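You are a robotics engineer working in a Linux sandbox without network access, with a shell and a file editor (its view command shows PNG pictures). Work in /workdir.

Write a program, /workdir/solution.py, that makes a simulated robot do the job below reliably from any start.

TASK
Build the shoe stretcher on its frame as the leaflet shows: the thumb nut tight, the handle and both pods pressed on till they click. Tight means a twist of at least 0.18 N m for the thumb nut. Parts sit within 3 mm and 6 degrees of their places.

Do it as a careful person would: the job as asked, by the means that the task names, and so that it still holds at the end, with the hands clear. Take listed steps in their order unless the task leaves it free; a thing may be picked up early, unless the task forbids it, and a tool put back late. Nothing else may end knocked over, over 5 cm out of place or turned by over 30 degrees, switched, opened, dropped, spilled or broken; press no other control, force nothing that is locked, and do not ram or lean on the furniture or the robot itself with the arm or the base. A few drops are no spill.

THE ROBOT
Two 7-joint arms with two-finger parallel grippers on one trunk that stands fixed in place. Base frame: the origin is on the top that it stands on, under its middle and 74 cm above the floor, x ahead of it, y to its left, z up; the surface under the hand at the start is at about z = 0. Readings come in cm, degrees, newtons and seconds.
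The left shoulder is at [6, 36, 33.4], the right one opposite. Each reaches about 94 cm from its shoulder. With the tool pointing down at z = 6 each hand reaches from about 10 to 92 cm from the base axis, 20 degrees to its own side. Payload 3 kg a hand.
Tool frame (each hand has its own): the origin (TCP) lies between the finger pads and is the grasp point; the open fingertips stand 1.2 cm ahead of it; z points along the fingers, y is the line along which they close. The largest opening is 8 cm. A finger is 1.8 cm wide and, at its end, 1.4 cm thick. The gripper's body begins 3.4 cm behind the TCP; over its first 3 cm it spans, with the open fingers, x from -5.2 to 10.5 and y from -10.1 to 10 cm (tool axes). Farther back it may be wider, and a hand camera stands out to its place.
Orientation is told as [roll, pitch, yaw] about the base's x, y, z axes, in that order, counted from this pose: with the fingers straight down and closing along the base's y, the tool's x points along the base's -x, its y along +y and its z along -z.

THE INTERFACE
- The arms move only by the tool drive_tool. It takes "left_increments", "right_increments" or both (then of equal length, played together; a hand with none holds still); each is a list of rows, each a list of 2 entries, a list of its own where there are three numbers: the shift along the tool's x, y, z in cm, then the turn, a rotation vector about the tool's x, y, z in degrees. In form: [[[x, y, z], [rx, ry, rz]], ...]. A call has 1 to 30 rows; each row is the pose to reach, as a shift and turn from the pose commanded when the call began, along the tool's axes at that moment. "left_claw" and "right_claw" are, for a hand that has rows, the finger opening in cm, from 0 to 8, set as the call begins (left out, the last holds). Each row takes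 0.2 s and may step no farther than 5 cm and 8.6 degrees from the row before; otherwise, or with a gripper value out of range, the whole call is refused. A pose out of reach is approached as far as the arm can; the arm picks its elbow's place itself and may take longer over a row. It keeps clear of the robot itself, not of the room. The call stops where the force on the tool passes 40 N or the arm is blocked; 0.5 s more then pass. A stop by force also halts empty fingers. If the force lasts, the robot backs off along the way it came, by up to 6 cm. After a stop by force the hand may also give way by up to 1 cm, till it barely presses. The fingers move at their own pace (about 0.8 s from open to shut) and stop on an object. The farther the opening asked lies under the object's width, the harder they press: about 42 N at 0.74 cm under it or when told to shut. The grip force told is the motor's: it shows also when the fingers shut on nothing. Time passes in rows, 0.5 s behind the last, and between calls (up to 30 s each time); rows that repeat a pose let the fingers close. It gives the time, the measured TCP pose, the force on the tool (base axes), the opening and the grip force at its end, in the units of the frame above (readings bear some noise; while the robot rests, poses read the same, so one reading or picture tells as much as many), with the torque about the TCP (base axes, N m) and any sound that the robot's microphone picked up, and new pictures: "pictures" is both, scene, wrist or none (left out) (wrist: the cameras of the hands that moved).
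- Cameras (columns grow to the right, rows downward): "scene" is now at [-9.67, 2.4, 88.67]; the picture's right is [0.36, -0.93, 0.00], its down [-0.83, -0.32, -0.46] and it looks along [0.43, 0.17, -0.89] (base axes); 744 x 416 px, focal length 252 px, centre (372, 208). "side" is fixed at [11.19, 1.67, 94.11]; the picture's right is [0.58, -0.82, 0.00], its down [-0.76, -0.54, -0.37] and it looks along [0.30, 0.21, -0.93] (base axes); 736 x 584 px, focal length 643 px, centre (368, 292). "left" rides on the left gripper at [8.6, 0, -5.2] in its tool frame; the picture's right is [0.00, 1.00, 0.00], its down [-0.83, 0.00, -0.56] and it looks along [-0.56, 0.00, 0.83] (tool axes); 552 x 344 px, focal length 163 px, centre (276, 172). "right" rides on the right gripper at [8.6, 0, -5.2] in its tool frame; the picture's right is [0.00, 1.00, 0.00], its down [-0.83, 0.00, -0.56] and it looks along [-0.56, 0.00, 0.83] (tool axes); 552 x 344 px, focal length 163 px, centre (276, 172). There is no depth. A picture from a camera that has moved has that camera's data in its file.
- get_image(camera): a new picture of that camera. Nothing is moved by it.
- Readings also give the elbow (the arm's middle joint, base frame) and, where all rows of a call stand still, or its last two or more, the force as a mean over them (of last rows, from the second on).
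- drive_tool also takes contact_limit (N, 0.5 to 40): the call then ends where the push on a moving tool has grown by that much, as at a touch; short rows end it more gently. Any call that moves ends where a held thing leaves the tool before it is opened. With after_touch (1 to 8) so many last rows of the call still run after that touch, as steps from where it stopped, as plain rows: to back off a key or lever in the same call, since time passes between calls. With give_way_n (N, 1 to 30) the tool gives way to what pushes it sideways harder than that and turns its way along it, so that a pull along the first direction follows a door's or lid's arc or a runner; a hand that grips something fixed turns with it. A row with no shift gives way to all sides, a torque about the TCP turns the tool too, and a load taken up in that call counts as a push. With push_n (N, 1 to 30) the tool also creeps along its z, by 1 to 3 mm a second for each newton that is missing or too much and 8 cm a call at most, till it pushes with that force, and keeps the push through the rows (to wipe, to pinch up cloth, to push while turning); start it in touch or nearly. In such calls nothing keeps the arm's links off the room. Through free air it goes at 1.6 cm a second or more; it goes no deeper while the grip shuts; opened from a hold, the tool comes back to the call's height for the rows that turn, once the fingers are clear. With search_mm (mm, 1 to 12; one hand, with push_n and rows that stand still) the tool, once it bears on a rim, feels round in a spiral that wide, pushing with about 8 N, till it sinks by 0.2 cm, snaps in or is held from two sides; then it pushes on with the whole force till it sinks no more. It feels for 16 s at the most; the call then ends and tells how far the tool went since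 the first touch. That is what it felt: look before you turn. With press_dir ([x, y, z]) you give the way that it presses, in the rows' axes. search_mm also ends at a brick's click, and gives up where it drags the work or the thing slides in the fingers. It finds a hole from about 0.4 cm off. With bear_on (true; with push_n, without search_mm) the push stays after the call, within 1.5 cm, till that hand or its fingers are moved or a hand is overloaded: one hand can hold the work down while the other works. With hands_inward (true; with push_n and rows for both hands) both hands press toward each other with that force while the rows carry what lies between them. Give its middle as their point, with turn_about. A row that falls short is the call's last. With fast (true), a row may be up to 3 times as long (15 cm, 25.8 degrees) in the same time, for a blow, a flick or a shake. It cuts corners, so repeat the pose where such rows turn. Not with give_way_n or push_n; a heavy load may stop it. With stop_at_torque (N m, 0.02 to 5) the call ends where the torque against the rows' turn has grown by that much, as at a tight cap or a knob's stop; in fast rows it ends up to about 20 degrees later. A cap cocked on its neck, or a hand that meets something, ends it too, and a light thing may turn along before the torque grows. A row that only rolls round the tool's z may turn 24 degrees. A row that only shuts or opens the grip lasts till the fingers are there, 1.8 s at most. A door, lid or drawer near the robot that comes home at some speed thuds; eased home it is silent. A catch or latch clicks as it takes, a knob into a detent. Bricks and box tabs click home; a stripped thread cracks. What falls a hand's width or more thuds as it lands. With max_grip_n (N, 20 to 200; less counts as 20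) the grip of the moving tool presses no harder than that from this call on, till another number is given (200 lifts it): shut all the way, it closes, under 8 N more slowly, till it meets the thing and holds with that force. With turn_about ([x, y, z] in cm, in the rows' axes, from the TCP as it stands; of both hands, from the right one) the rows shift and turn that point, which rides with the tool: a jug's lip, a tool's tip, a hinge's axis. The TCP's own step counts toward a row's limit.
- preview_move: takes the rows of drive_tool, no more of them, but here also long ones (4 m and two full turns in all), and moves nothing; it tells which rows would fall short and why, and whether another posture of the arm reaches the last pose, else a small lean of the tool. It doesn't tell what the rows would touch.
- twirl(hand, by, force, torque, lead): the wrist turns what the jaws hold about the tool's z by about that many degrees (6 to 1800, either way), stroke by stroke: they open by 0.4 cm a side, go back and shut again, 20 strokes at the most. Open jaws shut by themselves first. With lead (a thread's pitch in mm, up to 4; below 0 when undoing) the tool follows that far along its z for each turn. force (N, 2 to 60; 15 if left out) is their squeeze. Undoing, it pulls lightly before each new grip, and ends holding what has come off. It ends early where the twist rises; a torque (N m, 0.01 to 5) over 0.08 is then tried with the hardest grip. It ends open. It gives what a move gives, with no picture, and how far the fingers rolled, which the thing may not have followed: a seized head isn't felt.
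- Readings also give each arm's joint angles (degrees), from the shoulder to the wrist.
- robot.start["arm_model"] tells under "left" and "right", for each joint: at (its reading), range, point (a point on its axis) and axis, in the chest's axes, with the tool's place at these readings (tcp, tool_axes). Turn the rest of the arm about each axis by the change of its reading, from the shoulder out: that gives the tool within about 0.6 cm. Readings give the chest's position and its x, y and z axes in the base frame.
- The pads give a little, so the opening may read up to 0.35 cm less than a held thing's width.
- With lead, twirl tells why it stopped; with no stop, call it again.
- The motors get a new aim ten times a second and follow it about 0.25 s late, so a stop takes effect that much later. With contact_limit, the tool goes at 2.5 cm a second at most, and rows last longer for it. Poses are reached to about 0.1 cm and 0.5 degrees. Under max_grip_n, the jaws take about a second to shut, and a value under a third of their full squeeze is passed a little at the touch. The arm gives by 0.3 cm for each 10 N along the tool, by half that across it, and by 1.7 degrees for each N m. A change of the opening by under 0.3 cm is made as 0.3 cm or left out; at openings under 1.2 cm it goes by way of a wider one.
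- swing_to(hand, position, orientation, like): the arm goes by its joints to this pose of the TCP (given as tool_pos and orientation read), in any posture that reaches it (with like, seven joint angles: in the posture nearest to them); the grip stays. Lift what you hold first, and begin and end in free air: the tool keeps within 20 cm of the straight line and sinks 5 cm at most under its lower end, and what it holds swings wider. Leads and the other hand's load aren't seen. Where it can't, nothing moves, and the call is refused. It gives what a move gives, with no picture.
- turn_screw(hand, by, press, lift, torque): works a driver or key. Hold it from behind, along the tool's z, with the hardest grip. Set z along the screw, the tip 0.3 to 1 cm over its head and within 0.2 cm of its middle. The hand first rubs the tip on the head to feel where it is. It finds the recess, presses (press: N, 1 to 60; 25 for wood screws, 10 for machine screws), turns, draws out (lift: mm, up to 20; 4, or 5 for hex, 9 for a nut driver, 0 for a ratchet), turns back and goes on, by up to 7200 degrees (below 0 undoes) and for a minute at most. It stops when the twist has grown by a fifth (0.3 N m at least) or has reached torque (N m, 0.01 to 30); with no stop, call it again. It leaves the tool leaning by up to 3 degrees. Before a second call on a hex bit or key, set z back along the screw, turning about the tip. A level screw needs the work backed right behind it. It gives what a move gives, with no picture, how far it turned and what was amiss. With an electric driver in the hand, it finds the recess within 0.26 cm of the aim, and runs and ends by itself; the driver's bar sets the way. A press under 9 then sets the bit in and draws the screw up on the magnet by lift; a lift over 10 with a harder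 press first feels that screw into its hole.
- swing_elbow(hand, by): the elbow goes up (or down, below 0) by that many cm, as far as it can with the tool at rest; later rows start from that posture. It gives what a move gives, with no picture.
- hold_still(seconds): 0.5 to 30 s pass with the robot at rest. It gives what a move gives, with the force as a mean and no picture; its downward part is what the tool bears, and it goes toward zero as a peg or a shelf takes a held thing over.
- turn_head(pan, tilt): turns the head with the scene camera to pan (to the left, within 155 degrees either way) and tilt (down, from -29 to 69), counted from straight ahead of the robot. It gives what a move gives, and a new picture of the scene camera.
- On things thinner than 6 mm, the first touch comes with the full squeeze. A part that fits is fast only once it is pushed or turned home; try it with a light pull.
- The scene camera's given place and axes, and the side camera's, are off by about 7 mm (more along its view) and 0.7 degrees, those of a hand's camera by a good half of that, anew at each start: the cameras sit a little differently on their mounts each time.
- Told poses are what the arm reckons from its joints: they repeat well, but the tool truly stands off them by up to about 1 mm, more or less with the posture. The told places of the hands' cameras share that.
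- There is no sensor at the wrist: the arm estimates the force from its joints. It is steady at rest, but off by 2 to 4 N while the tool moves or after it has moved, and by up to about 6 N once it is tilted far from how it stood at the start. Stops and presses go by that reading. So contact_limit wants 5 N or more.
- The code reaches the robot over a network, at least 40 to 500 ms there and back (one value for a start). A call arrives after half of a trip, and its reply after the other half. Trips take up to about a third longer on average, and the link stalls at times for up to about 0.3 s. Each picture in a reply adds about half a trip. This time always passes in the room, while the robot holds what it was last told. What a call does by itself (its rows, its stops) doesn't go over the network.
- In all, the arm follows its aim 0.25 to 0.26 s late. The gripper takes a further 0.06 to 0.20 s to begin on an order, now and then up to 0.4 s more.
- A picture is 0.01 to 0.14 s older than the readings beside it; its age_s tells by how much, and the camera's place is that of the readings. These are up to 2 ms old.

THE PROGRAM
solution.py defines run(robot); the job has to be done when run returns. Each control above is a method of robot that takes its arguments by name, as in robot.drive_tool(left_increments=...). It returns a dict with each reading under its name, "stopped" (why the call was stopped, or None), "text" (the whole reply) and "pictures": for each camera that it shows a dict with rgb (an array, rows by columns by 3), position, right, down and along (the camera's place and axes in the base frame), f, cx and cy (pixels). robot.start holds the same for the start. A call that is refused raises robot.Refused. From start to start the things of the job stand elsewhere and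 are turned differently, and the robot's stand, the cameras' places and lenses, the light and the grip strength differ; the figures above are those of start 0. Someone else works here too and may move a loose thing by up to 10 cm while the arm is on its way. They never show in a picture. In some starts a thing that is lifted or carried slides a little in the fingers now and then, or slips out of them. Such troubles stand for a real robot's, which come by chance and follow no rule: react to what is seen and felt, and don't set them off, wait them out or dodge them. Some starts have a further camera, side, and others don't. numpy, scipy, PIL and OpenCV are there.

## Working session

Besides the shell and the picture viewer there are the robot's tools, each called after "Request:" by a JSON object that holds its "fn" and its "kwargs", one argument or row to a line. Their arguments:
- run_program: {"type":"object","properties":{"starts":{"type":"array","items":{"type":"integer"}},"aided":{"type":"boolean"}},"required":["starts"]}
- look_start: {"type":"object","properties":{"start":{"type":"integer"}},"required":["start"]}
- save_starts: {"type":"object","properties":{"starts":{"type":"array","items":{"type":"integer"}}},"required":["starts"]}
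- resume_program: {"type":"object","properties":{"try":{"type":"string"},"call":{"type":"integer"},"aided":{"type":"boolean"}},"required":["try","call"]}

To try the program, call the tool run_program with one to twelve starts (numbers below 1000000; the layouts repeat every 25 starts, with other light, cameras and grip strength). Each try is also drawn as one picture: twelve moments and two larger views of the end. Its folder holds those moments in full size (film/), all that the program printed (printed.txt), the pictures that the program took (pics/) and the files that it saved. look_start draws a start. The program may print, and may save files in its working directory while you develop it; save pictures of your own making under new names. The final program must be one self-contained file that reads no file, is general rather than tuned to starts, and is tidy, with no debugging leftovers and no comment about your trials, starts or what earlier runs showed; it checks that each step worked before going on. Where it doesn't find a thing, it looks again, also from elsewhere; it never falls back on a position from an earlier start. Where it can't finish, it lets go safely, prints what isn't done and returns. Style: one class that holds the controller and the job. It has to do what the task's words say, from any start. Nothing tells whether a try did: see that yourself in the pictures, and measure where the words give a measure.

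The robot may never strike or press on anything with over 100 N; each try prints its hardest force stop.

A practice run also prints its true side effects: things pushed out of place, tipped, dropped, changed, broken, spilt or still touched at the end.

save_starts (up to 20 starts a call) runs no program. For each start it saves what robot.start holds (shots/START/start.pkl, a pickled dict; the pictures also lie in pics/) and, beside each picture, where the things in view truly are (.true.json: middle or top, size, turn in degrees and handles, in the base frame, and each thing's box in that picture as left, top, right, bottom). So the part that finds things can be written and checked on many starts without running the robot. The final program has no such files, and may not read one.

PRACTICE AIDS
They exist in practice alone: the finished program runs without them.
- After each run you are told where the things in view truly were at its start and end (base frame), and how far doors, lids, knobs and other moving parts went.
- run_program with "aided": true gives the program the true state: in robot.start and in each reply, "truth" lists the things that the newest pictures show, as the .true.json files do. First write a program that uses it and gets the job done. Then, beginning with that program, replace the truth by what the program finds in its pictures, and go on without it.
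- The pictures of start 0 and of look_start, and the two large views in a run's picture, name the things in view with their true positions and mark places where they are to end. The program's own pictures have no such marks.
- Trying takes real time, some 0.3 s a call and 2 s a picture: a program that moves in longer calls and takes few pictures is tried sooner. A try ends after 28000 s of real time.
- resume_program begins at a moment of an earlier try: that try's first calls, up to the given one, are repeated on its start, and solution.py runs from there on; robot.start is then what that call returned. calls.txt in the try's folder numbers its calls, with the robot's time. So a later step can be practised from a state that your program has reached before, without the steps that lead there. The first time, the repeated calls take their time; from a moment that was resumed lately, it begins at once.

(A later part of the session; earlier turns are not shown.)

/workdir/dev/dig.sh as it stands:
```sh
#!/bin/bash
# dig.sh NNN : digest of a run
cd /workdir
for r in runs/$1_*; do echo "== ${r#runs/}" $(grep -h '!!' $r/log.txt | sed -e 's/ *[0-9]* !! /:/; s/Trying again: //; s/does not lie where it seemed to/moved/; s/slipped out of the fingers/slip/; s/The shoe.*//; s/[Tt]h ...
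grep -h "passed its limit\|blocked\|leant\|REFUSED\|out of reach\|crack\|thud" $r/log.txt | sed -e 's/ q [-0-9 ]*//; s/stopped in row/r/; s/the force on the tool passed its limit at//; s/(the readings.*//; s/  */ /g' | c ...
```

Request:
{"fn": "run_program", "kwargs": {
  "starts": [424,400,401,402,403,404,405,406,407,408,409,410],
  "aided": false
}}

```text
start 424: the program ran to its end; ended at 1160 s after 436 calls; force stops 1, the hardest at 40 N; side effects: none; picture: runs/038_start424/film.png
truly, at the start (base frame, cm): left toe half middle [52.3, 25.9, 2.2], turned -90.0 degrees; right toe half middle [30.2, 20.9, 2.2], turned -90.0 degrees; heel block middle [10.4, 65.6, 2.2], turned 64.0 degrees; cone spindle middle [20.9, 44.4, 2.6], turned 96.0 degrees; knurled wheel middle [47.2, 57.5, 3.4], turned 98.0 degrees; yoke plate middle [48.0, 51.2, 1.8], turned -82.0 degrees; thumb nut middle [38.0, 66.0, 0.7], turned 145.0 degrees; stretcher handle middle [19.4, 58.0, 2.6], turned 96.0 degrees; white bunion pod middle [27.4, 54.7, 0.8], turned -3.0 degrees; blue bunion pod middle [43.7, 15.9, 0.8], turned 30.0 degrees; wing nut middle [52.3, 4.9, 1.2], turned -90.0 degrees; rubber top piece middle [44.9, 7.0, 0.4], turned -80.0 degrees; pale lift middle [36.3, 7.0, 0.4], turned -95.0 degrees; leaflet middle [64.6, -13.0, 13.3], turned -90.0 degrees; wooden caul middle [46.2, -13.0, 1.8], turned -90.0 degrees; pressure bar middle [52.3, -13.0, 1.6], turned -90.0 degrees
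truly, at the end (base frame, cm): left toe half middle [38.7, 33.3, 3.6], turned -90.0 degrees; right toe half middle [34.2, 33.3, 3.6], turned -90.0 degrees; heel block middle [36.4, 47.0, 3.6], turned -90.0 degrees; cone spindle middle [36.4, 46.1, 3.8], turned -180.0 degrees; knurled wheel middle [36.4, 51.9, 3.7], turned 180.0 degrees; yoke plate middle [36.5, 36.6, 5.9], turned -90.0 degrees; thumb nut middle [36.5, 35.5, 6.8], turned 114.0 degrees; stretcher handle middle [36.4, 55.3, 3.8], turned 175.0 degrees; white bunion pod middle [38.9, 32.3, 4.3], turned -64.0 degrees; blue bunion pod middle [34.0, 31.3, 4.0], turned -130.0 degrees; stretcher frame middle [36.5, 39.7, 4.0], turned -90.0 degrees; leaflet middle [64.6, 42.0, 13.3], turned -90.0 degrees; fittings board middle [48.5, 47.6, 1.0], turned -82.0 degrees; rubber top piece middle [44.9, 7.0, 0.4], turned -80.0 degrees; pale lift middle [36.3, 7.0, 0.4], turned -95.0 degrees; wing nut middle [52.3, 4.9, 1.2], turned -90.0 degrees
115 the right half slipped out of the fingers.
436 The shoe stretcher is built.

start 400: the program ran to its end; ended at 1012 s after 407 calls; force stops 0; side effects: none; picture: runs/038_start400/film.png
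truly, at the start (base frame, cm): left toe half middle [47.7, -0.1, 2.2], turned -60.0 degrees; right toe half middle [25.0, -5.7, 2.2], turned -121.0 degrees; heel block middle [48.6, 41.9, 2.2], turned -63.0 degrees; cone spindle middle [25.7, 26.8, 2.6], turned 77.0 degrees; knurled wheel middle [48.7, 31.9, 3.4], turned 92.0 degrees; yoke plate middle [48.9, 25.6, 1.8], turned -88.0 degrees; thumb nut middle [42.0, 12.5, 0.7], turned -20.0 degrees; stretcher handle middle [28.7, 40.2, 2.6], turned 77.0 degrees; white bunion pod middle [42.2, 32.7, 0.8], turned -110.0 degrees; blue bunion pod middle [34.9, 31.9, 0.8], turned 176.0 degrees; green strap middle [43.5, 61.5, 0.4]; green strap end middle [33.7, 61.6, 0.6], turned -90.0 degrees; green strap end middle [53.3, 61.6, 0.6], turned -90.0 degrees; red strap middle [43.5, 67.6, 0.4]; red strap end middle [35.6, 67.6, 0.6], turned -90.0 degrees; red strap end middle [51.4, 67.6, 0.6], turned -90.0 degrees
truly, at the end (base frame, cm): left toe half middle [38.8, 8.3, 3.6], turned -90.0 degrees; right toe half middle [34.3, 8.3, 3.6], turned -91.0 degrees; heel block middle [36.6, 21.9, 3.6], turned -91.0 degrees; cone spindle middle [36.6, 21.1, 3.8], turned 0.0 degrees; knurled wheel middle [36.6, 26.9, 3.7], turned 0.0 degrees; yoke plate middle [36.5, 11.6, 5.9], turned -91.0 degrees; thumb nut middle [36.5, 10.6, 6.8], turned -133.0 degrees; stretcher handle middle [36.7, 30.3, 3.8], turned 3.0 degrees; white bunion pod middle [39.0, 7.3, 4.3], turned -62.0 degrees; blue bunion pod middle [34.0, 6.4, 4.0], turned -149.0 degrees; stretcher frame middle [36.6, 14.7, 4.0], turned -90.0 degrees; fittings board middle [49.1, 21.9, 1.0], turned -88.0 degrees; pale lift middle [36.3, -18.0, 0.4], turned -95.0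 degrees; dark lift middle [27.5, -17.9, 0.4], turned -83.0 degrees; spindle rest middle [26.4, 30.3, 1.2], turned -103.0 degrees; leaflet middle [64.6, 17.0, 13.3], turned -90.0 degrees
84 the right half slipped out of the fingers.
176 the yoke slipped out of the fingers.
407 The shoe stretcher is built.

start 401: the program ran to its end; ended at 859 s after 284 calls; force stops 0; side effects: none; picture: runs/038_start401/film.png
truly, at the start (base frame, cm): left toe half middle [46.1, 3.6, 2.2], turned -88.0 degrees; right toe half middle [23.9, 3.3, 2.2], turned -97.0 degrees; heel block middle [38.8, 43.5, 2.2], turned -154.0 degrees; cone spindle middle [27.8, 25.8, 2.6], turned 88.0 degrees; knurled wheel middle [49.8, 35.5, 3.4], turned 148.0 degrees; yoke plate middle [49.9, 29.2, 1.8], turned -89.0 degrees; thumb nut middle [46.7, 15.4, 1.1], turned 96.0 degrees; stretcher handle middle [28.2, 39.5, 2.6], turned 88.0 degrees; white bunion pod middle [29.6, 9.7, 0.8], turned -5.0 degrees; blue bunion pod middle [36.8, -6.9, 0.8], turned 134.0 degrees; leaflet middle [64.6, 17.0, 13.3], turned -90.0 degrees; wing nut middle [52.3, -20.1, 1.2], turned -90.0 degrees; green strap middle [43.5, 61.5, 0.4]; green strap end middle [53.3, 61.6, 0.6], turned -90.0 degrees; rubber top piece middle [45.0, -18.0, 0.4], turned -80.0 degrees; green strap end middle [33.7, 61.6, 0.6], turned -90.0 degrees
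truly, at the end (base frame, cm): left toe half middle [38.7, 8.3, 3.6], turned -90.0 degrees; right toe half middle [34.2, 8.3, 3.6], turned -90.0 degrees; heel block middle [36.4, 22.0, 3.6], turned -90.0 degrees; cone spindle middle [36.4, 21.1, 3.8], turned 180.0 degrees; knurled wheel middle [36.4, 27.0, 3.7], turned 0.0 degrees; yoke plate middle [36.5, 11.6, 5.9], turned -90.0 degrees; thumb nut middle [36.4, 10.5, 6.8], turned 30.0 degrees; stretcher handle middle [36.4, 30.3, 3.8], turned 178.0 degrees; white bunion pod middle [38.9, 7.4, 4.3], turned -60.0 degrees; blue bunion pod middle [34.0, 6.4, 4.0], turned -131.0 degrees; stretcher frame middle [36.4, 14.7, 4.0], turned -90.0 degrees; spindle rest middle [27.9, 29.3, 1.2], turned -92.0 degrees; pale lift middle [36.4, -18.0, 0.4], turned -95.0 degrees; dark lift middle [27.5, -17.9, 0.4], turned -83.0 degrees; fittings board middle [50.1, 25.6, 1.0], turned -89.0 degrees; leaflet middle [64.6, 17.0, 13.3], turned -90.0 degrees
284 The shoe stretcher is built.

start 402: the program ran to its end; ended at 801 s after 316 calls; force stops 0; side effects: none; picture: runs/038_start402/film.png
truly, at the start (base frame, cm): left toe half middle [44.9, -10.6, 2.2], turned -79.0 degrees; right toe half middle [21.5, -8.0, 2.2], turned -98.0 degrees; heel block middle [48.1, 39.9, 2.2], turned 6.0 degrees; cone spindle middle [24.2, 20.3, 2.6], turned 87.0 degrees; knurled wheel middle [45.2, 29.8, 3.4], turned 97.0 degrees; yoke plate middle [45.9, 23.5, 1.8], turned -83.0 degrees; thumb nut middle [28.9, 1.7, 0.7], turned -125.0 degrees; stretcher handle middle [24.8, 34.0, 2.6], turned 87.0 degrees; white bunion pod middle [27.6, 20.5, 0.8], turned -11.0 degrees; blue bunion pod middle [31.3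, -8.0, 0.8], turned 84.0 degrees; leaflet middle [64.6, 12.0, 13.3], turned -90.0 degrees; green strap middle [43.5, 56.5, 0.4]; green strap end middle [53.3, 56.6, 0.6], turned -90.0 degrees; red strap end middle [51.4, 62.6, 0.6], turned -90.0 degrees; red strap middle [43.5, 62.6, 0.4]; green strap end middle [33.7, 56.6, 0.6], turned -90.0 degrees
truly, at the end (base frame, cm): left toe half middle [38.7, 3.3, 3.6], turned -90.0 degrees; right toe half middle [34.2, 3.3, 3.6], turned -90.0 degrees; heel block middle [36.4, 16.9, 3.6], turned -90.0 degrees; cone spindle middle [36.4, 16.0, 3.8], turned 1.0 degrees; knurled wheel middle [36.3, 21.8, 3.7], turned 1.0 degrees; yoke plate middle [36.5, 6.5, 5.9], turned -89.0 degrees; thumb nut middle [36.4, 5.5, 6.8], turned -171.0 degrees; stretcher handle middle [36.4, 25.3, 3.8], turned -180.0 degrees; white bunion pod middle [38.9, 2.3, 4.3], turned 12.0 degrees; blue bunion pod middle [34.0, 1.3, 4.0], turned -140.0 degrees; stretcher frame middle [36.4, 9.7, 4.0], turned -90.0 degrees; fittings board middle [46.4, 19.8, 1.0], turned -83.0 degrees; pale lift middle [36.3, -23.0, 0.4], turned -95.0 degrees; spindle rest middle [24.3, 23.4, 1.2], turned -93.0 degrees; dark lift middle [27.5, -22.9, 0.4], turned -83.0 degrees; leaflet middle [64.6, 12.0, 13.3], turned -90.0 degrees
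316 The shoe stretcher is built.

start 403: the program ran to its end; ended at 1225 s after 485 calls; force stops 0; side effects: none; picture: runs/038_start403/film.png
truly, at the start (base frame, cm): left toe half middle [52.3, -4.1, 2.2], turned -90.0 degrees; right toe half middle [23.6, -4.7, 2.2], turned -85.0 degrees; heel block middle [40.3, 37.7, 2.2], turned 172.0 degrees; cone spindle middle [28.0, 24.7, 2.6], turned 88.0 degrees; knurled wheel middle [47.0, 28.8, 3.4], turned 94.0 degrees; yoke plate middle [47.5, 22.5, 1.8], turned -86.0 degrees; thumb nut middle [11.3, 18.3, 0.7], turned -21.0 degrees; stretcher handle middle [28.6, 38.5, 2.6], turned 88.0 degrees; white bunion pod middle [15.5, 10.6, 0.8], turned -41.0 degrees; blue bunion pod middle [40.4, -9.7, 0.8], turned -120.0 degrees; leaflet middle [64.6, 12.0, 13.3], turned -90.0 degrees; fittings board middle [47.8, 18.8, 1.0], turned -86.0 degrees; stretcher frame middle [36.5, 9.8, 4.0], turned -90.0 degrees; green strap middle [43.5, 56.5, 0.4]; green strap end middle [33.7, 56.6, 0.6], turned -90.0 degrees; green strap end middle [53.3, 56.6, 0.6], turned -90.0 degrees
truly, at the end (base frame, cm): left toe half middle [38.8, 3.4, 3.6], turned -90.0 degrees; right toe half middle [34.3, 3.5, 3.6], turned -90.0 degrees; heel block middle [36.6, 17.0, 3.6], turned -90.0 degrees; cone spindle middle [36.6, 16.2, 3.8], turned 0.0 degrees; knurled wheel middle [36.6, 22.1, 3.7], turned 1.0 degrees; yoke plate middle [36.6, 6.7, 5.9], turned -91.0 degrees; thumb nut middle [36.6, 5.7, 6.8], turned -50.0 degrees; stretcher handle middle [36.6, 25.4, 3.8], turned 1.0 degrees; white bunion pod middle [39.0, 2.5, 4.3], turned -69.0 degrees; blue bunion pod middle [34.1, 1.6, 4.0], turned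 -146.0 degrees; stretcher frame middle [36.6, 9.8, 4.0], turned -90.0 degrees; pale lift middle [36.4, -23.0, 0.4], turned -95.0 degrees; dark lift middle [27.5, -22.9, 0.4], turned -83.0 degrees; fittings board middle [47.8, 18.8, 1.0], turned -86.0 degrees; rubber top piece middle [45.0, -23.0, 0.4], turned -80.0 degrees; leaflet middle [64.6, 12.0, 13.3], turned -90.0 degrees
306 the blue pod slipped out of the fingers.
484 Stopped: the blue pod could not be mounted.
485 Not done: blue pod.

start 404: the program ran to its end; ended at 735 s after 301 calls; force stops 0; side effects: none; picture: runs/038_start404/film.png
truly, at the start (base frame, cm): left toe half middle [49.2, -9.4, 2.2], turned -109.0 degrees; right toe half middle [19.3, -1.5, 2.2], turned -88.0 degrees; heel block middle [45.6, 40.7, 2.2], turned -85.0 degrees; cone spindle middle [18.8, 18.5, 2.6], turned 78.0 degrees; knurled wheel middle [44.6, 27.9, 3.4], turned 91.0 degrees; yoke plate middle [44.7, 21.5, 1.8], turned -89.0 degrees; thumb nut middle [30.8, 30.0, 0.7], turned 9.0 degrees; stretcher handle middle [21.6, 32.0, 2.6], turned 78.0 degrees; white bunion pod middle [26.6, 0.0, 0.8], turned -89.0 degrees; blue bunion pod middle [30.3, 6.4, 0.8], turned 149.0 degrees; leaflet middle [64.6, 12.0, 13.3], turned -90.0 degrees; green strap end middle [33.7, 56.6, 0.6], turned -90.0 degrees; green strap middle [43.5, 56.5, 0.4]; red strap end middle [35.6, 62.6, 0.6], turned -90.0 degrees; red strap middle [43.5, 62.6, 0.4]; green strap end middle [53.3, 56.6, 0.6], turned -90.0 degrees
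truly, at the end (base frame, cm): left toe half middle [38.8, 3.3, 3.6], turned -90.0 degrees; right toe half middle [34.2, 3.3, 3.6], turned -90.0 degrees; heel block middle [36.4, 17.0, 3.6], turned -90.0 degrees; cone spindle middle [36.4, 16.1, 3.8], turned -180.0 degrees; knurled wheel middle [36.4, 21.9, 3.7], turned -180.0 degrees; yoke plate middle [36.5, 6.6, 5.9], turned -90.0 degrees; thumb nut middle [36.5, 5.6, 6.8], turned -1.0 degrees; stretcher handle middle [36.3, 25.3, 3.8], turned -179.0 degrees; white bunion pod middle [38.9, 2.3, 4.3], turned -71.0 degrees; blue bunion pod middle [34.1, 1.3, 4.0], turned -139.0 degrees; stretcher frame middle [36.5, 9.7, 4.0], turned -90.0 degrees; fittings board middle [44.8, 17.9, 1.0], turned -89.0 degrees; pale lift middle [36.4, -23.0, 0.4], turned -95.0 degrees; dark lift middle [27.5, -22.9, 0.4], turned -83.0 degrees; spindle rest middle [19.6, 22.0, 1.2], turned -102.0 degrees; leaflet middle [64.6, 12.0, 13.3], turned -90.0 degrees
301 The shoe stretcher is built.

start 405: the program ran to its end; ended at 794 s after 319 calls; force stops 0; side effects: none; picture: runs/038_start405/film.png
truly, at the start (base frame, cm): left toe half middle [48.7, -7.6, 2.2], turned -88.0 degrees; right toe half middle [15.6, 1.5, 2.2], turned -119.0 degrees; heel block middle [43.3, 42.3, 2.2], turned -9.0 degrees; cone spindle middle [28.3, 19.5, 2.6], turned 89.0 degrees; knurled wheel middle [45.4, 27.6, 3.4], turned 85.0 degrees; yoke plate middle [44.9, 21.3, 1.8], turned -94.0 degrees; thumb nut middle [45.4, 34.7, 0.7], turned 178.0 degrees; stretcher handle middle [28.7, 33.3, 2.6], turned 89.0 degrees; white bunion pod middle [50.4, 14.3, 0.8], turned 58.0 degrees; blue bunion pod middle [36.3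, 31.7, 0.8], turned 5.0 degrees; leaflet middle [64.6, 12.0, 13.3], turned -90.0 degrees; green strap middle [43.5, 56.5, 0.4]; green strap end middle [53.3, 56.6, 0.6], turned -90.0 degrees; red strap end middle [51.4, 62.6, 0.6], turned -90.0 degrees; red strap middle [43.5, 62.6, 0.4]; green strap end middle [33.7, 56.6, 0.6], turned -90.0 degrees
truly, at the end (base frame, cm): left toe half middle [38.8, 3.3, 3.6], turned -90.0 degrees; right toe half middle [34.2, 3.3, 3.6], turned -90.0 degrees; heel block middle [36.5, 16.9, 3.6], turned -90.0 degrees; cone spindle middle [36.4, 16.1, 3.8], turned 180.0 degrees; knurled wheel middle [36.5, 21.9, 3.7], turned 179.0 degrees; yoke plate middle [36.4, 6.5, 5.9], turned -90.0 degrees; thumb nut middle [36.5, 5.5, 6.8], turned 10.0 degrees; stretcher handle middle [36.4, 25.3, 3.8], turned 179.0 degrees; white bunion pod middle [38.9, 2.4, 4.3], turned 49.0 degrees; blue bunion pod middle [34.0, 1.4, 4.0], turned -135.0 degrees; stretcher frame middle [36.5, 9.7, 4.0], turned -90.0 degrees; fittings board middle [44.7, 17.7, 1.0], turned -94.0 degrees; spindle rest middle [28.4, 23.1, 1.2], turned -91.0 degrees; pale lift middle [36.3, -23.0, 0.4], turned -95.0 degrees; dark lift middle [27.5, -22.9, 0.4], turned -83.0 degrees; leaflet middle [64.6, 12.0, 13.3], turned -90.0 degrees
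319 The shoe stretcher is built.

start 406: the program ran to its end; ended at 988 s after 379 calls; force stops 1, the hardest at 46 N; side effects: none; picture: runs/038_start406/film.png
truly, at the start (base frame, cm): left toe half middle [45.6, 11.0, 2.2], turned -88.0 degrees; right toe half middle [26.7, 11.2, 2.2], turned -75.0 degrees; heel block middle [48.3, 55.8, 2.2], turned 108.0 degrees; cone spindle middle [21.9, 36.4, 2.6], turned 113.0 degrees; knurled wheel middle [44.9, 47.7, 3.4], turned 90.0 degrees; yoke plate middle [45.0, 41.4, 1.8], turned -90.0 degrees; thumb nut middle [36.3, 50.1, 0.7], turned -173.0 degrees; stretcher handle middle [16.6, 49.0, 2.6], turned 113.0 degrees; white bunion pod middle [34.7, 59.5, 0.8], turned -65.0 degrees; blue bunion pod middle [38.8, 14.4, 0.8], turned -28.0 degrees; stretcher frame middle [36.5, 29.8, 4.0], turned -90.0 degrees; wing nut middle [52.3, -5.1, 1.2], turned -90.0 degrees; spindle rest middle [20.5, 39.7, 1.2], turned -67.0 degrees; fittings board middle [45.0, 37.7, 1.0], turned -90.0 degrees; rubber top piece middle [45.0, -3.0, 0.4], turned -80.0 degrees; leaflet middle [64.6, 32.0, 13.3], turned -90.0 degrees
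truly, at the end (base frame, cm): left toe half middle [38.8, 23.3, 3.6], turned -90.0 degrees; right toe half middle [34.2, 23.3, 3.6], turned -91.0 degrees; heel block middle [36.5, 36.9, 3.6], turned -90.0 degrees; cone spindle middle [36.6, 36.0, 3.8], turned 0.0 degrees; knurled wheel middle [36.6, 41.9, 3.7], turned 0.0 degrees; yoke plate middle [36.5, 26.6, 5.9], turned -90.0 degrees; thumb nut middle [36.5, 25.5, 6.8], turned 156.0 degrees; stretcher handle middle [36.6, 45.3, 3.8], turned 8.0 degrees; white bunion pod middle [38.9, 22.4, 4.3], turned -64.0 degrees; blue bunion pod middle [34.0, 21.4, 4.0], turned -139.0 degrees; stretcher frame middle [36.5, 29.7, 4.0], turned -90.0 degrees; fittings board middle [45.0, 37.8, 1.0], turned -90.0 degrees; leaflet middle [64.6, 32.0, 13.3], turned -90.0 degrees; pale lift middle [36.3, -3.0, 0.4], turned -95.0 degrees; rubber top piece middle [45.0, -3.0, 0.4], turned -80.0 degrees; dark lift middle [27.5, -2.9, 0.4], turned -83.0 degrees
48 the left half slipped out of the fingers.
115 the spindle slipped out of the fingers.
379 The shoe stretcher is built.

start 407: the program ran to its end; ended at 1035 s after 436 calls; force stops 0; side effects: none; picture: runs/038_start407/film.png
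truly, at the start (base frame, cm): left toe half middle [50.4, -1.3, 2.2], turned -91.0 degrees; right toe half middle [23.3, 5.3, 2.2], turned -117.0 degrees; heel block middle [28.2, 50.8, 2.2], turned -106.0 degrees; cone spindle middle [23.5, 28.5, 2.6], turned 112.0 degrees; knurled wheel middle [45.0, 32.9, 3.4], turned 92.0 degrees; yoke plate middle [45.2, 26.6, 1.8], turned -88.0 degrees; thumb nut middle [49.3, 45.2, 0.7], turned 173.0 degrees; stretcher handle middle [18.4, 41.3, 2.6], turned 112.0 degrees; white bunion pod middle [47.1, 39.1, 0.8], turned -103.0 degrees; blue bunion pod middle [22.1, 15.6, 0.8], turned -62.0 degrees; leaflet middle [64.6, 22.0, 13.3], turned -90.0 degrees; green strap end middle [33.7, 66.6, 0.6], turned -90.0 degrees; green strap middle [43.5, 66.5, 0.4]; red strap end middle [35.6, 72.6, 0.6], turned -90.0 degrees; fittings board middle [45.3, 22.9, 1.0], turned -88.0 degrees; red strap middle [43.5, 72.6, 0.4]
truly, at the end (base frame, cm): left toe half middle [38.8, 13.3, 3.6], turned -90.0 degrees; right toe half middle [34.2, 13.3, 3.6], turned -90.0 degrees; heel block middle [36.5, 27.0, 3.6], turned -90.0 degrees; cone spindle middle [36.5, 26.1, 3.8], turned 179.0 degrees; knurled wheel middle [36.5, 31.9, 3.7], turned 0.0 degrees; yoke plate middle [36.5, 16.6, 5.9], turned -90.0 degrees; thumb nut middle [36.5, 15.6, 6.8], turned -76.0 degrees; stretcher handle middle [36.6, 35.3, 3.8], turned 179.0 degrees; white bunion pod middle [38.9, 12.3, 4.3], turned -80.0 degrees; blue bunion pod middle [34.0, 11.4, 4.0], turned -132.0 degrees; stretcher frame middle [36.5, 19.7, 4.0], turned -90.0 degrees; fittings board middle [45.3, 22.9, 1.0], turned -88.0 degrees; spindle rest middle [22.3, 31.8, 1.2], turned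 -68.0 degrees; pale lift middle [36.3, -13.0, 0.4], turned -95.0 degrees; dark lift middle [27.5, -12.9, 0.4], turned -83.0 degrees; leaflet middle [64.6, 22.0, 13.3], turned -90.0 degrees
436 The shoe stretcher is built.

start 408: the program ran to its end; ended at 799 s after 334 calls; force stops 0; side effects: none; picture: runs/038_start408/film.png
truly, at the start (base frame, cm): left toe half middle [50.5, -8.2, 2.2], turned -88.0 degrees; right toe half middle [27.5, -9.5, 2.2], turned -121.0 degrees; heel block middle [34.4, 32.2, 2.2], turned -42.0 degrees; cone spindle middle [18.5, 16.8, 2.6], turned 73.0 degrees; knurled wheel middle [48.5, 28.4, 3.4], turned 94.0 degrees; yoke plate middle [48.9, 22.1, 1.8], turned -86.0 degrees; thumb nut middle [41.9, 31.4, 0.7], turned -110.0 degrees; stretcher handle middle [22.5, 30.0, 2.6], turned 73.0 degrees; white bunion pod middle [42.9, 36.3, 0.8], turned 123.0 degrees; blue bunion pod middle [41.6, -5.5, 0.8], turned -86.0 degrees; leaflet middle [64.6, 12.0, 13.3], turned -90.0 degrees; green strap middle [43.5, 56.5, 0.4]; fittings board middle [49.1, 18.4, 1.0], turned -86.0 degrees; stretcher frame middle [36.5, 9.8, 4.0], turned -90.0 degrees; red strap middle [43.5, 62.6, 0.4]; green strap end middle [33.7, 56.6, 0.6], turned -90.0 degrees
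truly, at the end (base frame, cm): left toe half middle [38.7, 3.3, 3.6], turned -90.0 degrees; right toe half middle [34.2, 3.3, 3.6], turned -90.0 degrees; heel block middle [36.4, 16.9, 3.6], turned -90.0 degrees; cone spindle middle [36.4, 16.1, 3.8], turned 180.0 degrees; knurled wheel middle [36.4, 21.9, 3.7], turned 0.0 degrees; yoke plate middle [36.4, 6.6, 5.9], turned -90.0 degrees; thumb nut middle [36.4, 5.5, 6.8], turned -143.0 degrees; stretcher handle middle [36.4, 25.3, 3.8], turned 180.0 degrees; white bunion pod middle [38.9, 2.3, 4.3], turned -67.0 degrees; blue bunion pod middle [34.0, 1.3, 4.0], turned -141.0 degrees; stretcher frame middle [36.4, 9.7, 4.0], turned -90.0 degrees; fittings board middle [49.1, 18.4, 1.0], turned -86.0 degrees; spindle rest middle [19.5, 20.2, 1.2], turned -107.0 degrees; pale lift middle [36.4, -23.0, 0.4], turned -95.0 degrees; dark lift middle [27.5, -22.9, 0.4], turned -83.0 degrees; leaflet middle [64.6, 12.0, 13.3], turned -90.0 degrees
126 the heel slipped out of the fingers.
334 The shoe stretcher is built.

start 409: the program ran to its end; ended at 1337 s after 435 calls; force stops 0; side effects: none; picture: runs/038_start409/film.png
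truly, at the start (base frame, cm): left toe half middle [44.4, -8.6, 2.2], turned -75.0 degrees; right toe half middle [25.7, -10.9, 2.2], turned -111.0 degrees; heel block middle [10.2, 10.8, 2.2], turned -41.0 degrees; cone spindle middle [26.6, 19.9, 2.6], turned 82.0 degrees; knurled wheel middle [47.4, 29.1, 3.4], turned 97.0 degrees; yoke plate middle [48.2, 22.8, 1.8], turned -83.0 degrees; thumb nut middle [47.0, 2.8, 0.7], turned 127.0 degrees; stretcher handle middle [28.5, 33.6, 2.6], turned 82.0 degrees; white bunion pod middle [13.1, 0.7, 0.8], turned -123.0 degrees; blue bunion pod middle [50.0, 35.7, 0.8], turned 9.0 degrees; leaflet middle [64.6, 12.0, 13.3], turned -90.0 degrees; fittings board middle [48.7, 19.2, 1.0], turned -83.0 degrees; wing nut middle [52.3, -25.1, 1.2], turned -90.0 degrees; rubber top piece middle [45.0, -23.0, 0.4], turned -80.0 degrees; green strap end middle [53.3, 56.6, 0.6], turned -90.0 degrees; green strap middle [43.5, 56.5, 0.4]
truly, at the end (base frame, cm): left toe half middle [38.7, 3.3, 3.6], turned -90.0 degrees; right toe half middle [34.1, 3.3, 3.6], turned -90.0 degrees; heel block middle [36.4, 17.0, 3.6], turned -90.0 degrees; cone spindle middle [36.4, 16.1, 3.8], turned -180.0 degrees; knurled wheel middle [36.4, 22.0, 3.7], turned 2.0 degrees; yoke plate middle [36.4, 6.5, 5.9], turned -91.0 degrees; thumb nut middle [36.4, 5.5, 6.8], turned 122.0 degrees; stretcher handle middle [36.3, 25.3, 3.8], turned 177.0 degrees; white bunion pod middle [38.9, 2.3, 4.3], turned -62.0 degrees; blue bunion pod middle [33.9, 1.4, 4.0], turned -139.0 degrees; stretcher frame middle [36.4, 9.7, 4.0], turned -90.0 degrees; fittings board middle [48.7, 19.2, 1.0], turned -83.0 degrees; spindle rest middle [27.0, 23.5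, 1.2], turned -98.0 degrees; pale lift middle [36.4, -23.0, 0.4], turned -95.0 degrees; dark lift middle [27.5, -22.9, 0.4], turned -83.0 degrees; leaflet middle [64.6, 12.0, 13.3], turned -90.0 degrees
165 the nut slipped out of the fingers.
435 The shoe stretcher is built.

start 410: the program ran to its end; ended at 756 s after 321 calls; force stops 0; side effects: none; picture: runs/038_start410/film.png
truly, at the start (base frame, cm): left toe half middle [49.1, -10.6, 2.2], turned -80.0 degrees; right toe half middle [25.4, -1.6, 2.2], turned -123.0 degrees; heel block middle [49.7, 37.4, 2.2], turned -163.0 degrees; cone spindle middle [20.5, 20.4, 2.6], turned 72.0 degrees; knurled wheel middle [49.6, 27.1, 3.4], turned 87.0 degrees; yoke plate middle [49.3, 20.8, 1.8], turned -93.0 degrees; thumb nut middle [38.5, 29.6, 0.7], turned -173.0 degrees; stretcher handle middle [24.8, 33.4, 2.6], turned 72.0 degrees; white bunion pod middle [31.8, 26.3, 0.8], turned 111.0 degrees; blue bunion pod middle [42.9, 22.3, 0.8], turned 123.0 degrees; leaflet middle [64.6, 12.0, 13.3], turned -90.0 degrees; green strap middle [43.5, 56.5, 0.4]; green strap end middle [33.7, 56.6, 0.6], turned -90.0 degrees; fittings board middle [49.1, 17.1, 1.0], turned -93.0 degrees; stretcher frame middle [36.5, 9.8, 4.0], turned -90.0 degrees; green strap end middle [53.3, 56.6, 0.6], turned -90.0 degrees
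truly, at the end (base frame, cm): left toe half middle [38.7, 3.3, 3.6], turned -90.0 degrees; right toe half middle [34.2, 3.3, 3.6], turned -90.0 degrees; heel block middle [36.4, 17.0, 3.6], turned -90.0 degrees; cone spindle middle [36.4, 16.0, 3.8], turned -180.0 degrees; knurled wheel middle [36.4, 21.9, 3.7], turned 1.0 degrees; yoke plate middle [36.5, 6.6, 5.9], turned -90.0 degrees; thumb nut middle [36.4, 5.5, 6.8], turned 120.0 degrees; stretcher handle middle [36.3, 25.3, 3.8], turned 171.0 degrees; white bunion pod middle [38.9, 2.3, 4.3], turned -79.0 degrees; blue bunion pod middle [33.9, 1.3, 4.0], turned -132.0 degrees; stretcher frame middle [36.4, 9.7, 4.0], turned -90.0 degrees; fittings board middle [49.1, 17.1, 1.0], turned -93.0 degrees; pale lift middle [36.3, -23.0, 0.4], turned -95.0 degrees; dark lift middle [27.5, -22.9, 0.4], turned -83.0 degrees; spindle rest middle [21.6, 23.7, 1.2], turned -108.0 degrees; leaflet middle [64.6, 12.0, 13.3], turned -90.0 degrees
321 The shoe stretcher is built.
```

```bash
cd /workdir; dev/dig.sh 038 | cut -c1-420; grep "PLAN blue\|!!\|SEE blue pod\|SEAT blue\|push=" runs/038_start403/log.txt | awk '$1>295' | sed -e 's/ q [-0-9 ]*//; s/  */ /g' | cut -c1-190 | head -50
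```

```text
== 038_start400 84:right half slip. 176:yoke slip. 246:nut moved. 407: cpu 362 | tw 7.89 TQ 227:6
== 038_start401 284: cpu 150 | tw 7.89 TQ 150:5
== 038_start402 40:left half moved. 238:white pod moved. 316: cpu 287 | tw 7.88 TQ 41:2
214 541 . L drive incr=15 push=30 pres=[-1.0, -0.0, -0.0] > [36.37, 26.02, 5.31] [1.2, 2.4, -89.4] F [-0.2, 6.8, -1.5] o 2.3{'left hand out of reach, approached as far as the arm can': "row 
== 038_start403 286:blue pod moved. 306:blue pod slip. 327:blue pod would not go home. 332:there is no way to take blue pod. 352:blue pod would not go home. 357:there is no way to take blue pod. 378:blue pod would not go home. 383:there is no way to take blue pod. 403:blue pod would not go home. 408:there is no way to take blue pod. 428:blue pod would not go home. 433:there is no way to take blue pod. 454:blue pod wo
== 038_start404 301: cpu 227 | tw 7.78 TQ 12:2
== 038_start405 254:white pod moved. 319: cpu 317 | tw 7.82 TQ 120:3
== 038_start406 48:left half slip. 115:spindle slip. 148:spindle moved. 379: cpu 167 | tw 7.81 TQ 122:3
376 983 . L drive incr=15 push=30 pres=[-0.0, -0.0, 1.0] > [33.92, 21.3, 6.45] [0.3, -0.1, -120.6] F [-1.1, -2.0, 0.3] o 0.0STOP r 3 (left hand): 46 N 
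== 038_start407 60:left half moved. 335:handle would not go on. 413:blue pod moved. 436: cpu 322 | tw 7.78 TQ 229:4
263 652 . L drive incr=5 > [36.78, 36.26, 7.49] [-0.2, 0.1, -89.8] F [0.0, 1.2, -1.3] o 3.7STOP r 5 (left hand): the arm was blocked (arm near the robot's body); the command 
== 038_start408 126:heel slip. 334: cpu 166 | tw 7.87 TQ 41:2
154 309 swing_to REFUSED it found no way there; nothing moved
== 038_start409 165:nut slip. 223:nut moved. 228:nut moved. 233:nut moved. 238:nut moved. 243:nut moved. 243:there is no way to take nut. 254:nut moved. 259:nut moved. 264:nut moved. 269:nut moved. 274:nut moved. 435: cpu 477 | tw 7.84 TQ 61:2
== 038_start410 321: cpu 188 | tw 7.9 TQ 269:4
133 274 . R drive incr=4 > [23.02, -11.98, 5.15] [-0.3, -1.4, -79.8] F [0.7, -0.4, 1.0] o 2.72STOP r 4 (right hand): the arm was blocked (arm near the robot's body); the comman 
134 275 . R drive incr=10 > [23.07, -11.97, 5.54] [-0.3, -1.4, -79.9] F [0.2, 0.3, -0.8] o 2.72{'right hand out of reach, approached as far as the arm can': "row 1 (row 1: the arm would meet
== 038_start424 115:right half slip. 129:right half did not come between fingers. 144:right half did not come between fingers. 250:no way to a pose was found. 436: cpu 289 | tw 8.03 TQ 123:4
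233 596 . L drive incr=1 > [21.04, 47.13, 5.43] [-31.2, -13.2, -75.9] F [0.7, -0.1, -0.7] o 0.71{'left hand out of reach, approached as far as the arm can': "row 1 (row 1: the arm would meet
433 1156 . L drive incr=15 push=30 pres=[0.0, -0.0, 1.0] > [33.97, 31.37, 6.4] [0.2, -0.1, -120.1] F [1.0, -0.4, 4.1] o 0.03STOP r 2 (left hand): 40 N 
306 758 . R drive incr=15 push=10 pres=[-1.0, 0.0, 0.3] sear=4 > [33.18, 1.09, 6.37] [2.8, 74.2, -146.7] F [-1.2, -1.5, 3.4] o 0.0STOP stopped in row 15 (right hand): the held thing left the
306 758 !! Trying again: the blue pod slipped out of the fingers.
309 762 SEAT blue pod s0.82 off [-0. 0. 0.07] [-0. -0.1 -0. ] 
311 766 SEAT blue pod s0.71 off [-0. -0.01 -0.01] [ 0.2 -0.1 -0. ] 
311 766 SEE blue pod 1.81 [33.97 1.36 3.93] hd 120 up [-1. 0. -0.02] 2 
312 766 SEAT blue pod s0.84 off [ 0. -0. -0.13] [0. 0.1 0. ] 
315 777 . R drive incr=15 push=30 pres=[0.0, -0.0, 1.0] > [34.04, 1.44, 6.39] [0.2, -0.2, 149.9] F [-4.2, -10.2, 32.0] o 0.0
317 778 SEAT blue pod s0.89 off [ 0. -0. -0.13] [0. 0.1 0. ] 
320 787 . R drive incr=15 push=30 pres=[0.0, 0.0, 1.0] > [34.04, 1.53, 6.38] [-0.2, 0.1, 150.2] F [-8.9, -6.7, 31.1] o 0.0
322 788 SEAT blue pod s0.89 off [ 0. -0. -0.13] [0. 0.1 0. ] 
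325 797 . R drive incr=15 push=30 pres=[0.0, -0.0, 1.0] > [34.03, 1.5, 6.39] [0.0, 0.2, 150.1] F [-6.9, -9.3, 31.6] o 0.0
327 798 SEAT blue pod s0.88 off [ 0.01 0. -0.13] [-0.1 0.1 0. ] 
327 798 !! Trying again: the blue pod would not go home.
330 802 SEAT blue pod s0.75 off [ 0.01 0. -0.16] [-0. 0.2 0. ] 
332 805 SEAT blue pod s0.61 off [ 0. -0. -0.05] [ 0. 0.1 -0. ] 
332 805 SEE blue pod 1.95 [34.12 1.48 3.94] hd 7 up [-1. 0.01 -0.02] 2 
332 805 PLAN blue pod None 21.6s
332 805 !! Trying again: there is no way to take the blue pod.
334 831 SEAT blue pod s0.70 off [ 0.01 -0. -0.04] [ 0. 0.2 -0. ] 
336 835 SEAT blue pod s0.89 off [ 0.01 -0.01 0.12] [ 0.2 0.2 -0. ] 
336 835 SEE blue pod 2.15 [34.12 1.5 3.99] hd 8 up [-1. -0. -0.03] 2 
337 835 SEAT blue pod s0.90 off [ 0. -0. 0.05] [0. 0.1 0. ] 
340 846 . R drive incr=15 push=30 pres=[0.0, -0.0, 1.0] > [34.13, 1.5, 6.4] [0.0, -0.3, 30.2] F [-7.4, -9.1, 29.9] o 0.0
342 848 SEAT blue pod s0.90 off [ 0.01 -0.01 0.06] [0.3 0.2 0. ] 
345 856 . R drive incr=15 push=30 pres=[-0.0, 0.0, 1.0] > [34.12, 1.5, 6.39] [-0.1, 0.0, 30.3] F [-6.5, -9.9, 29.8] o 0.0
347 857 SEAT blue pod s0.90 off [ 0.01 -0.01 0.05] [0.3 0.2 0. ] 
350 866 . R drive incr=15 push=30 pres=[-0.0, -0.0, 1.0] > [34.11, 1.52, 6.39] [0.1, -0.1, 29.9] F [-7.8, -11.0, 30.1] o 0.0
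352 867 SEAT blue pod s0.92 off [ 0.01 -0.01 0.08] [0.3 0.2 0. ] 
352 867 !! Trying again: the blue pod would not go home.
355 871 SEAT blue pod s0.89 off [ 0.01 -0. 0.05] [0.1 0.1 0. ] 
357 874 SEAT blue pod s0.80 off [0.01 0.01 0.05] [-0.3 0.2 -0. ] 
357 874 SEE blue pod 2.23 [34.21 1.57 3.99] hd 13 up [-1. -0.04 -0.04] 2 
357 874 PLAN blue pod None 23.8s
357 874 !! Trying again: there is no way to take the blue pod.
359 901 SEAT blue pod s0.84 off [0.01 0.01 0.05] [-0.2 0.2 0. ] 
362 912 SEAT blue pod s0.63 off [ 0. -0. 0.01] [ 0. 0. -0.] 
362 912 SEE blue pod 2.08 [34.25 1.49 3.93] hd -77 up [-1. -0.02 0. ] 2 
363 912 SEAT blue pod s0.74 off [ 0.01 0. -0.02] [-0. 0.2 0. ] 
366 923 . R drive incr=15 push=30 pres=[-0.0, -0.0, 1.0] > [34.14, 1.48, 6.39] [0.2, 0.0, -89.8] F [-4.3, -9.1, 29.9] o 0.0
368 924 SEAT blue pod s0.78 off [ 0.02 0. -0. ] [0. 0.4 0. ] 
371 933 . R drive incr=15 push=30 pres=[-0.0, 0.0, 1.0] > [34.11, 1.48, 6.39] [0.1, 0.4, -89.8] F [-2.0, -9.1, 27.3] o 0.0
373 934 SEAT blue pod s0.84 off [ 0.01 -0. 0.01] [0. 0.3 0. ] 
376 942 . R drive incr=15 push=30 pres=[-0.0, -0.0, 1.0] > [34.09, 1.47, 6.37] [0.2, 0.1, -89.7] F [-4.3, -10.3, 31.7] o 0.0
378 944 SEAT blue pod s0.85 off [ 0.01 0. -0.01] [0. 0.2 0. ] 
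378 944 !! Trying again: the blue pod would not go home.
381 947 SEAT blue pod s0.86 off [ 0.01 0. -0.09] [-0.1 0.2 0. ] 
383 950 SEAT blue pod s0.85 off [ 0. 0. -0.09] [-0. 0.1 -0. ] 
383 950 SEE blue pod 1.75 [34.2 1.52 3.98] hd 19 up [-1. -0.02 0.01] 2 
383 950 PLAN blue pod None 21.0s
383 950 !! Trying again: there is no way to take the blue pod.
```

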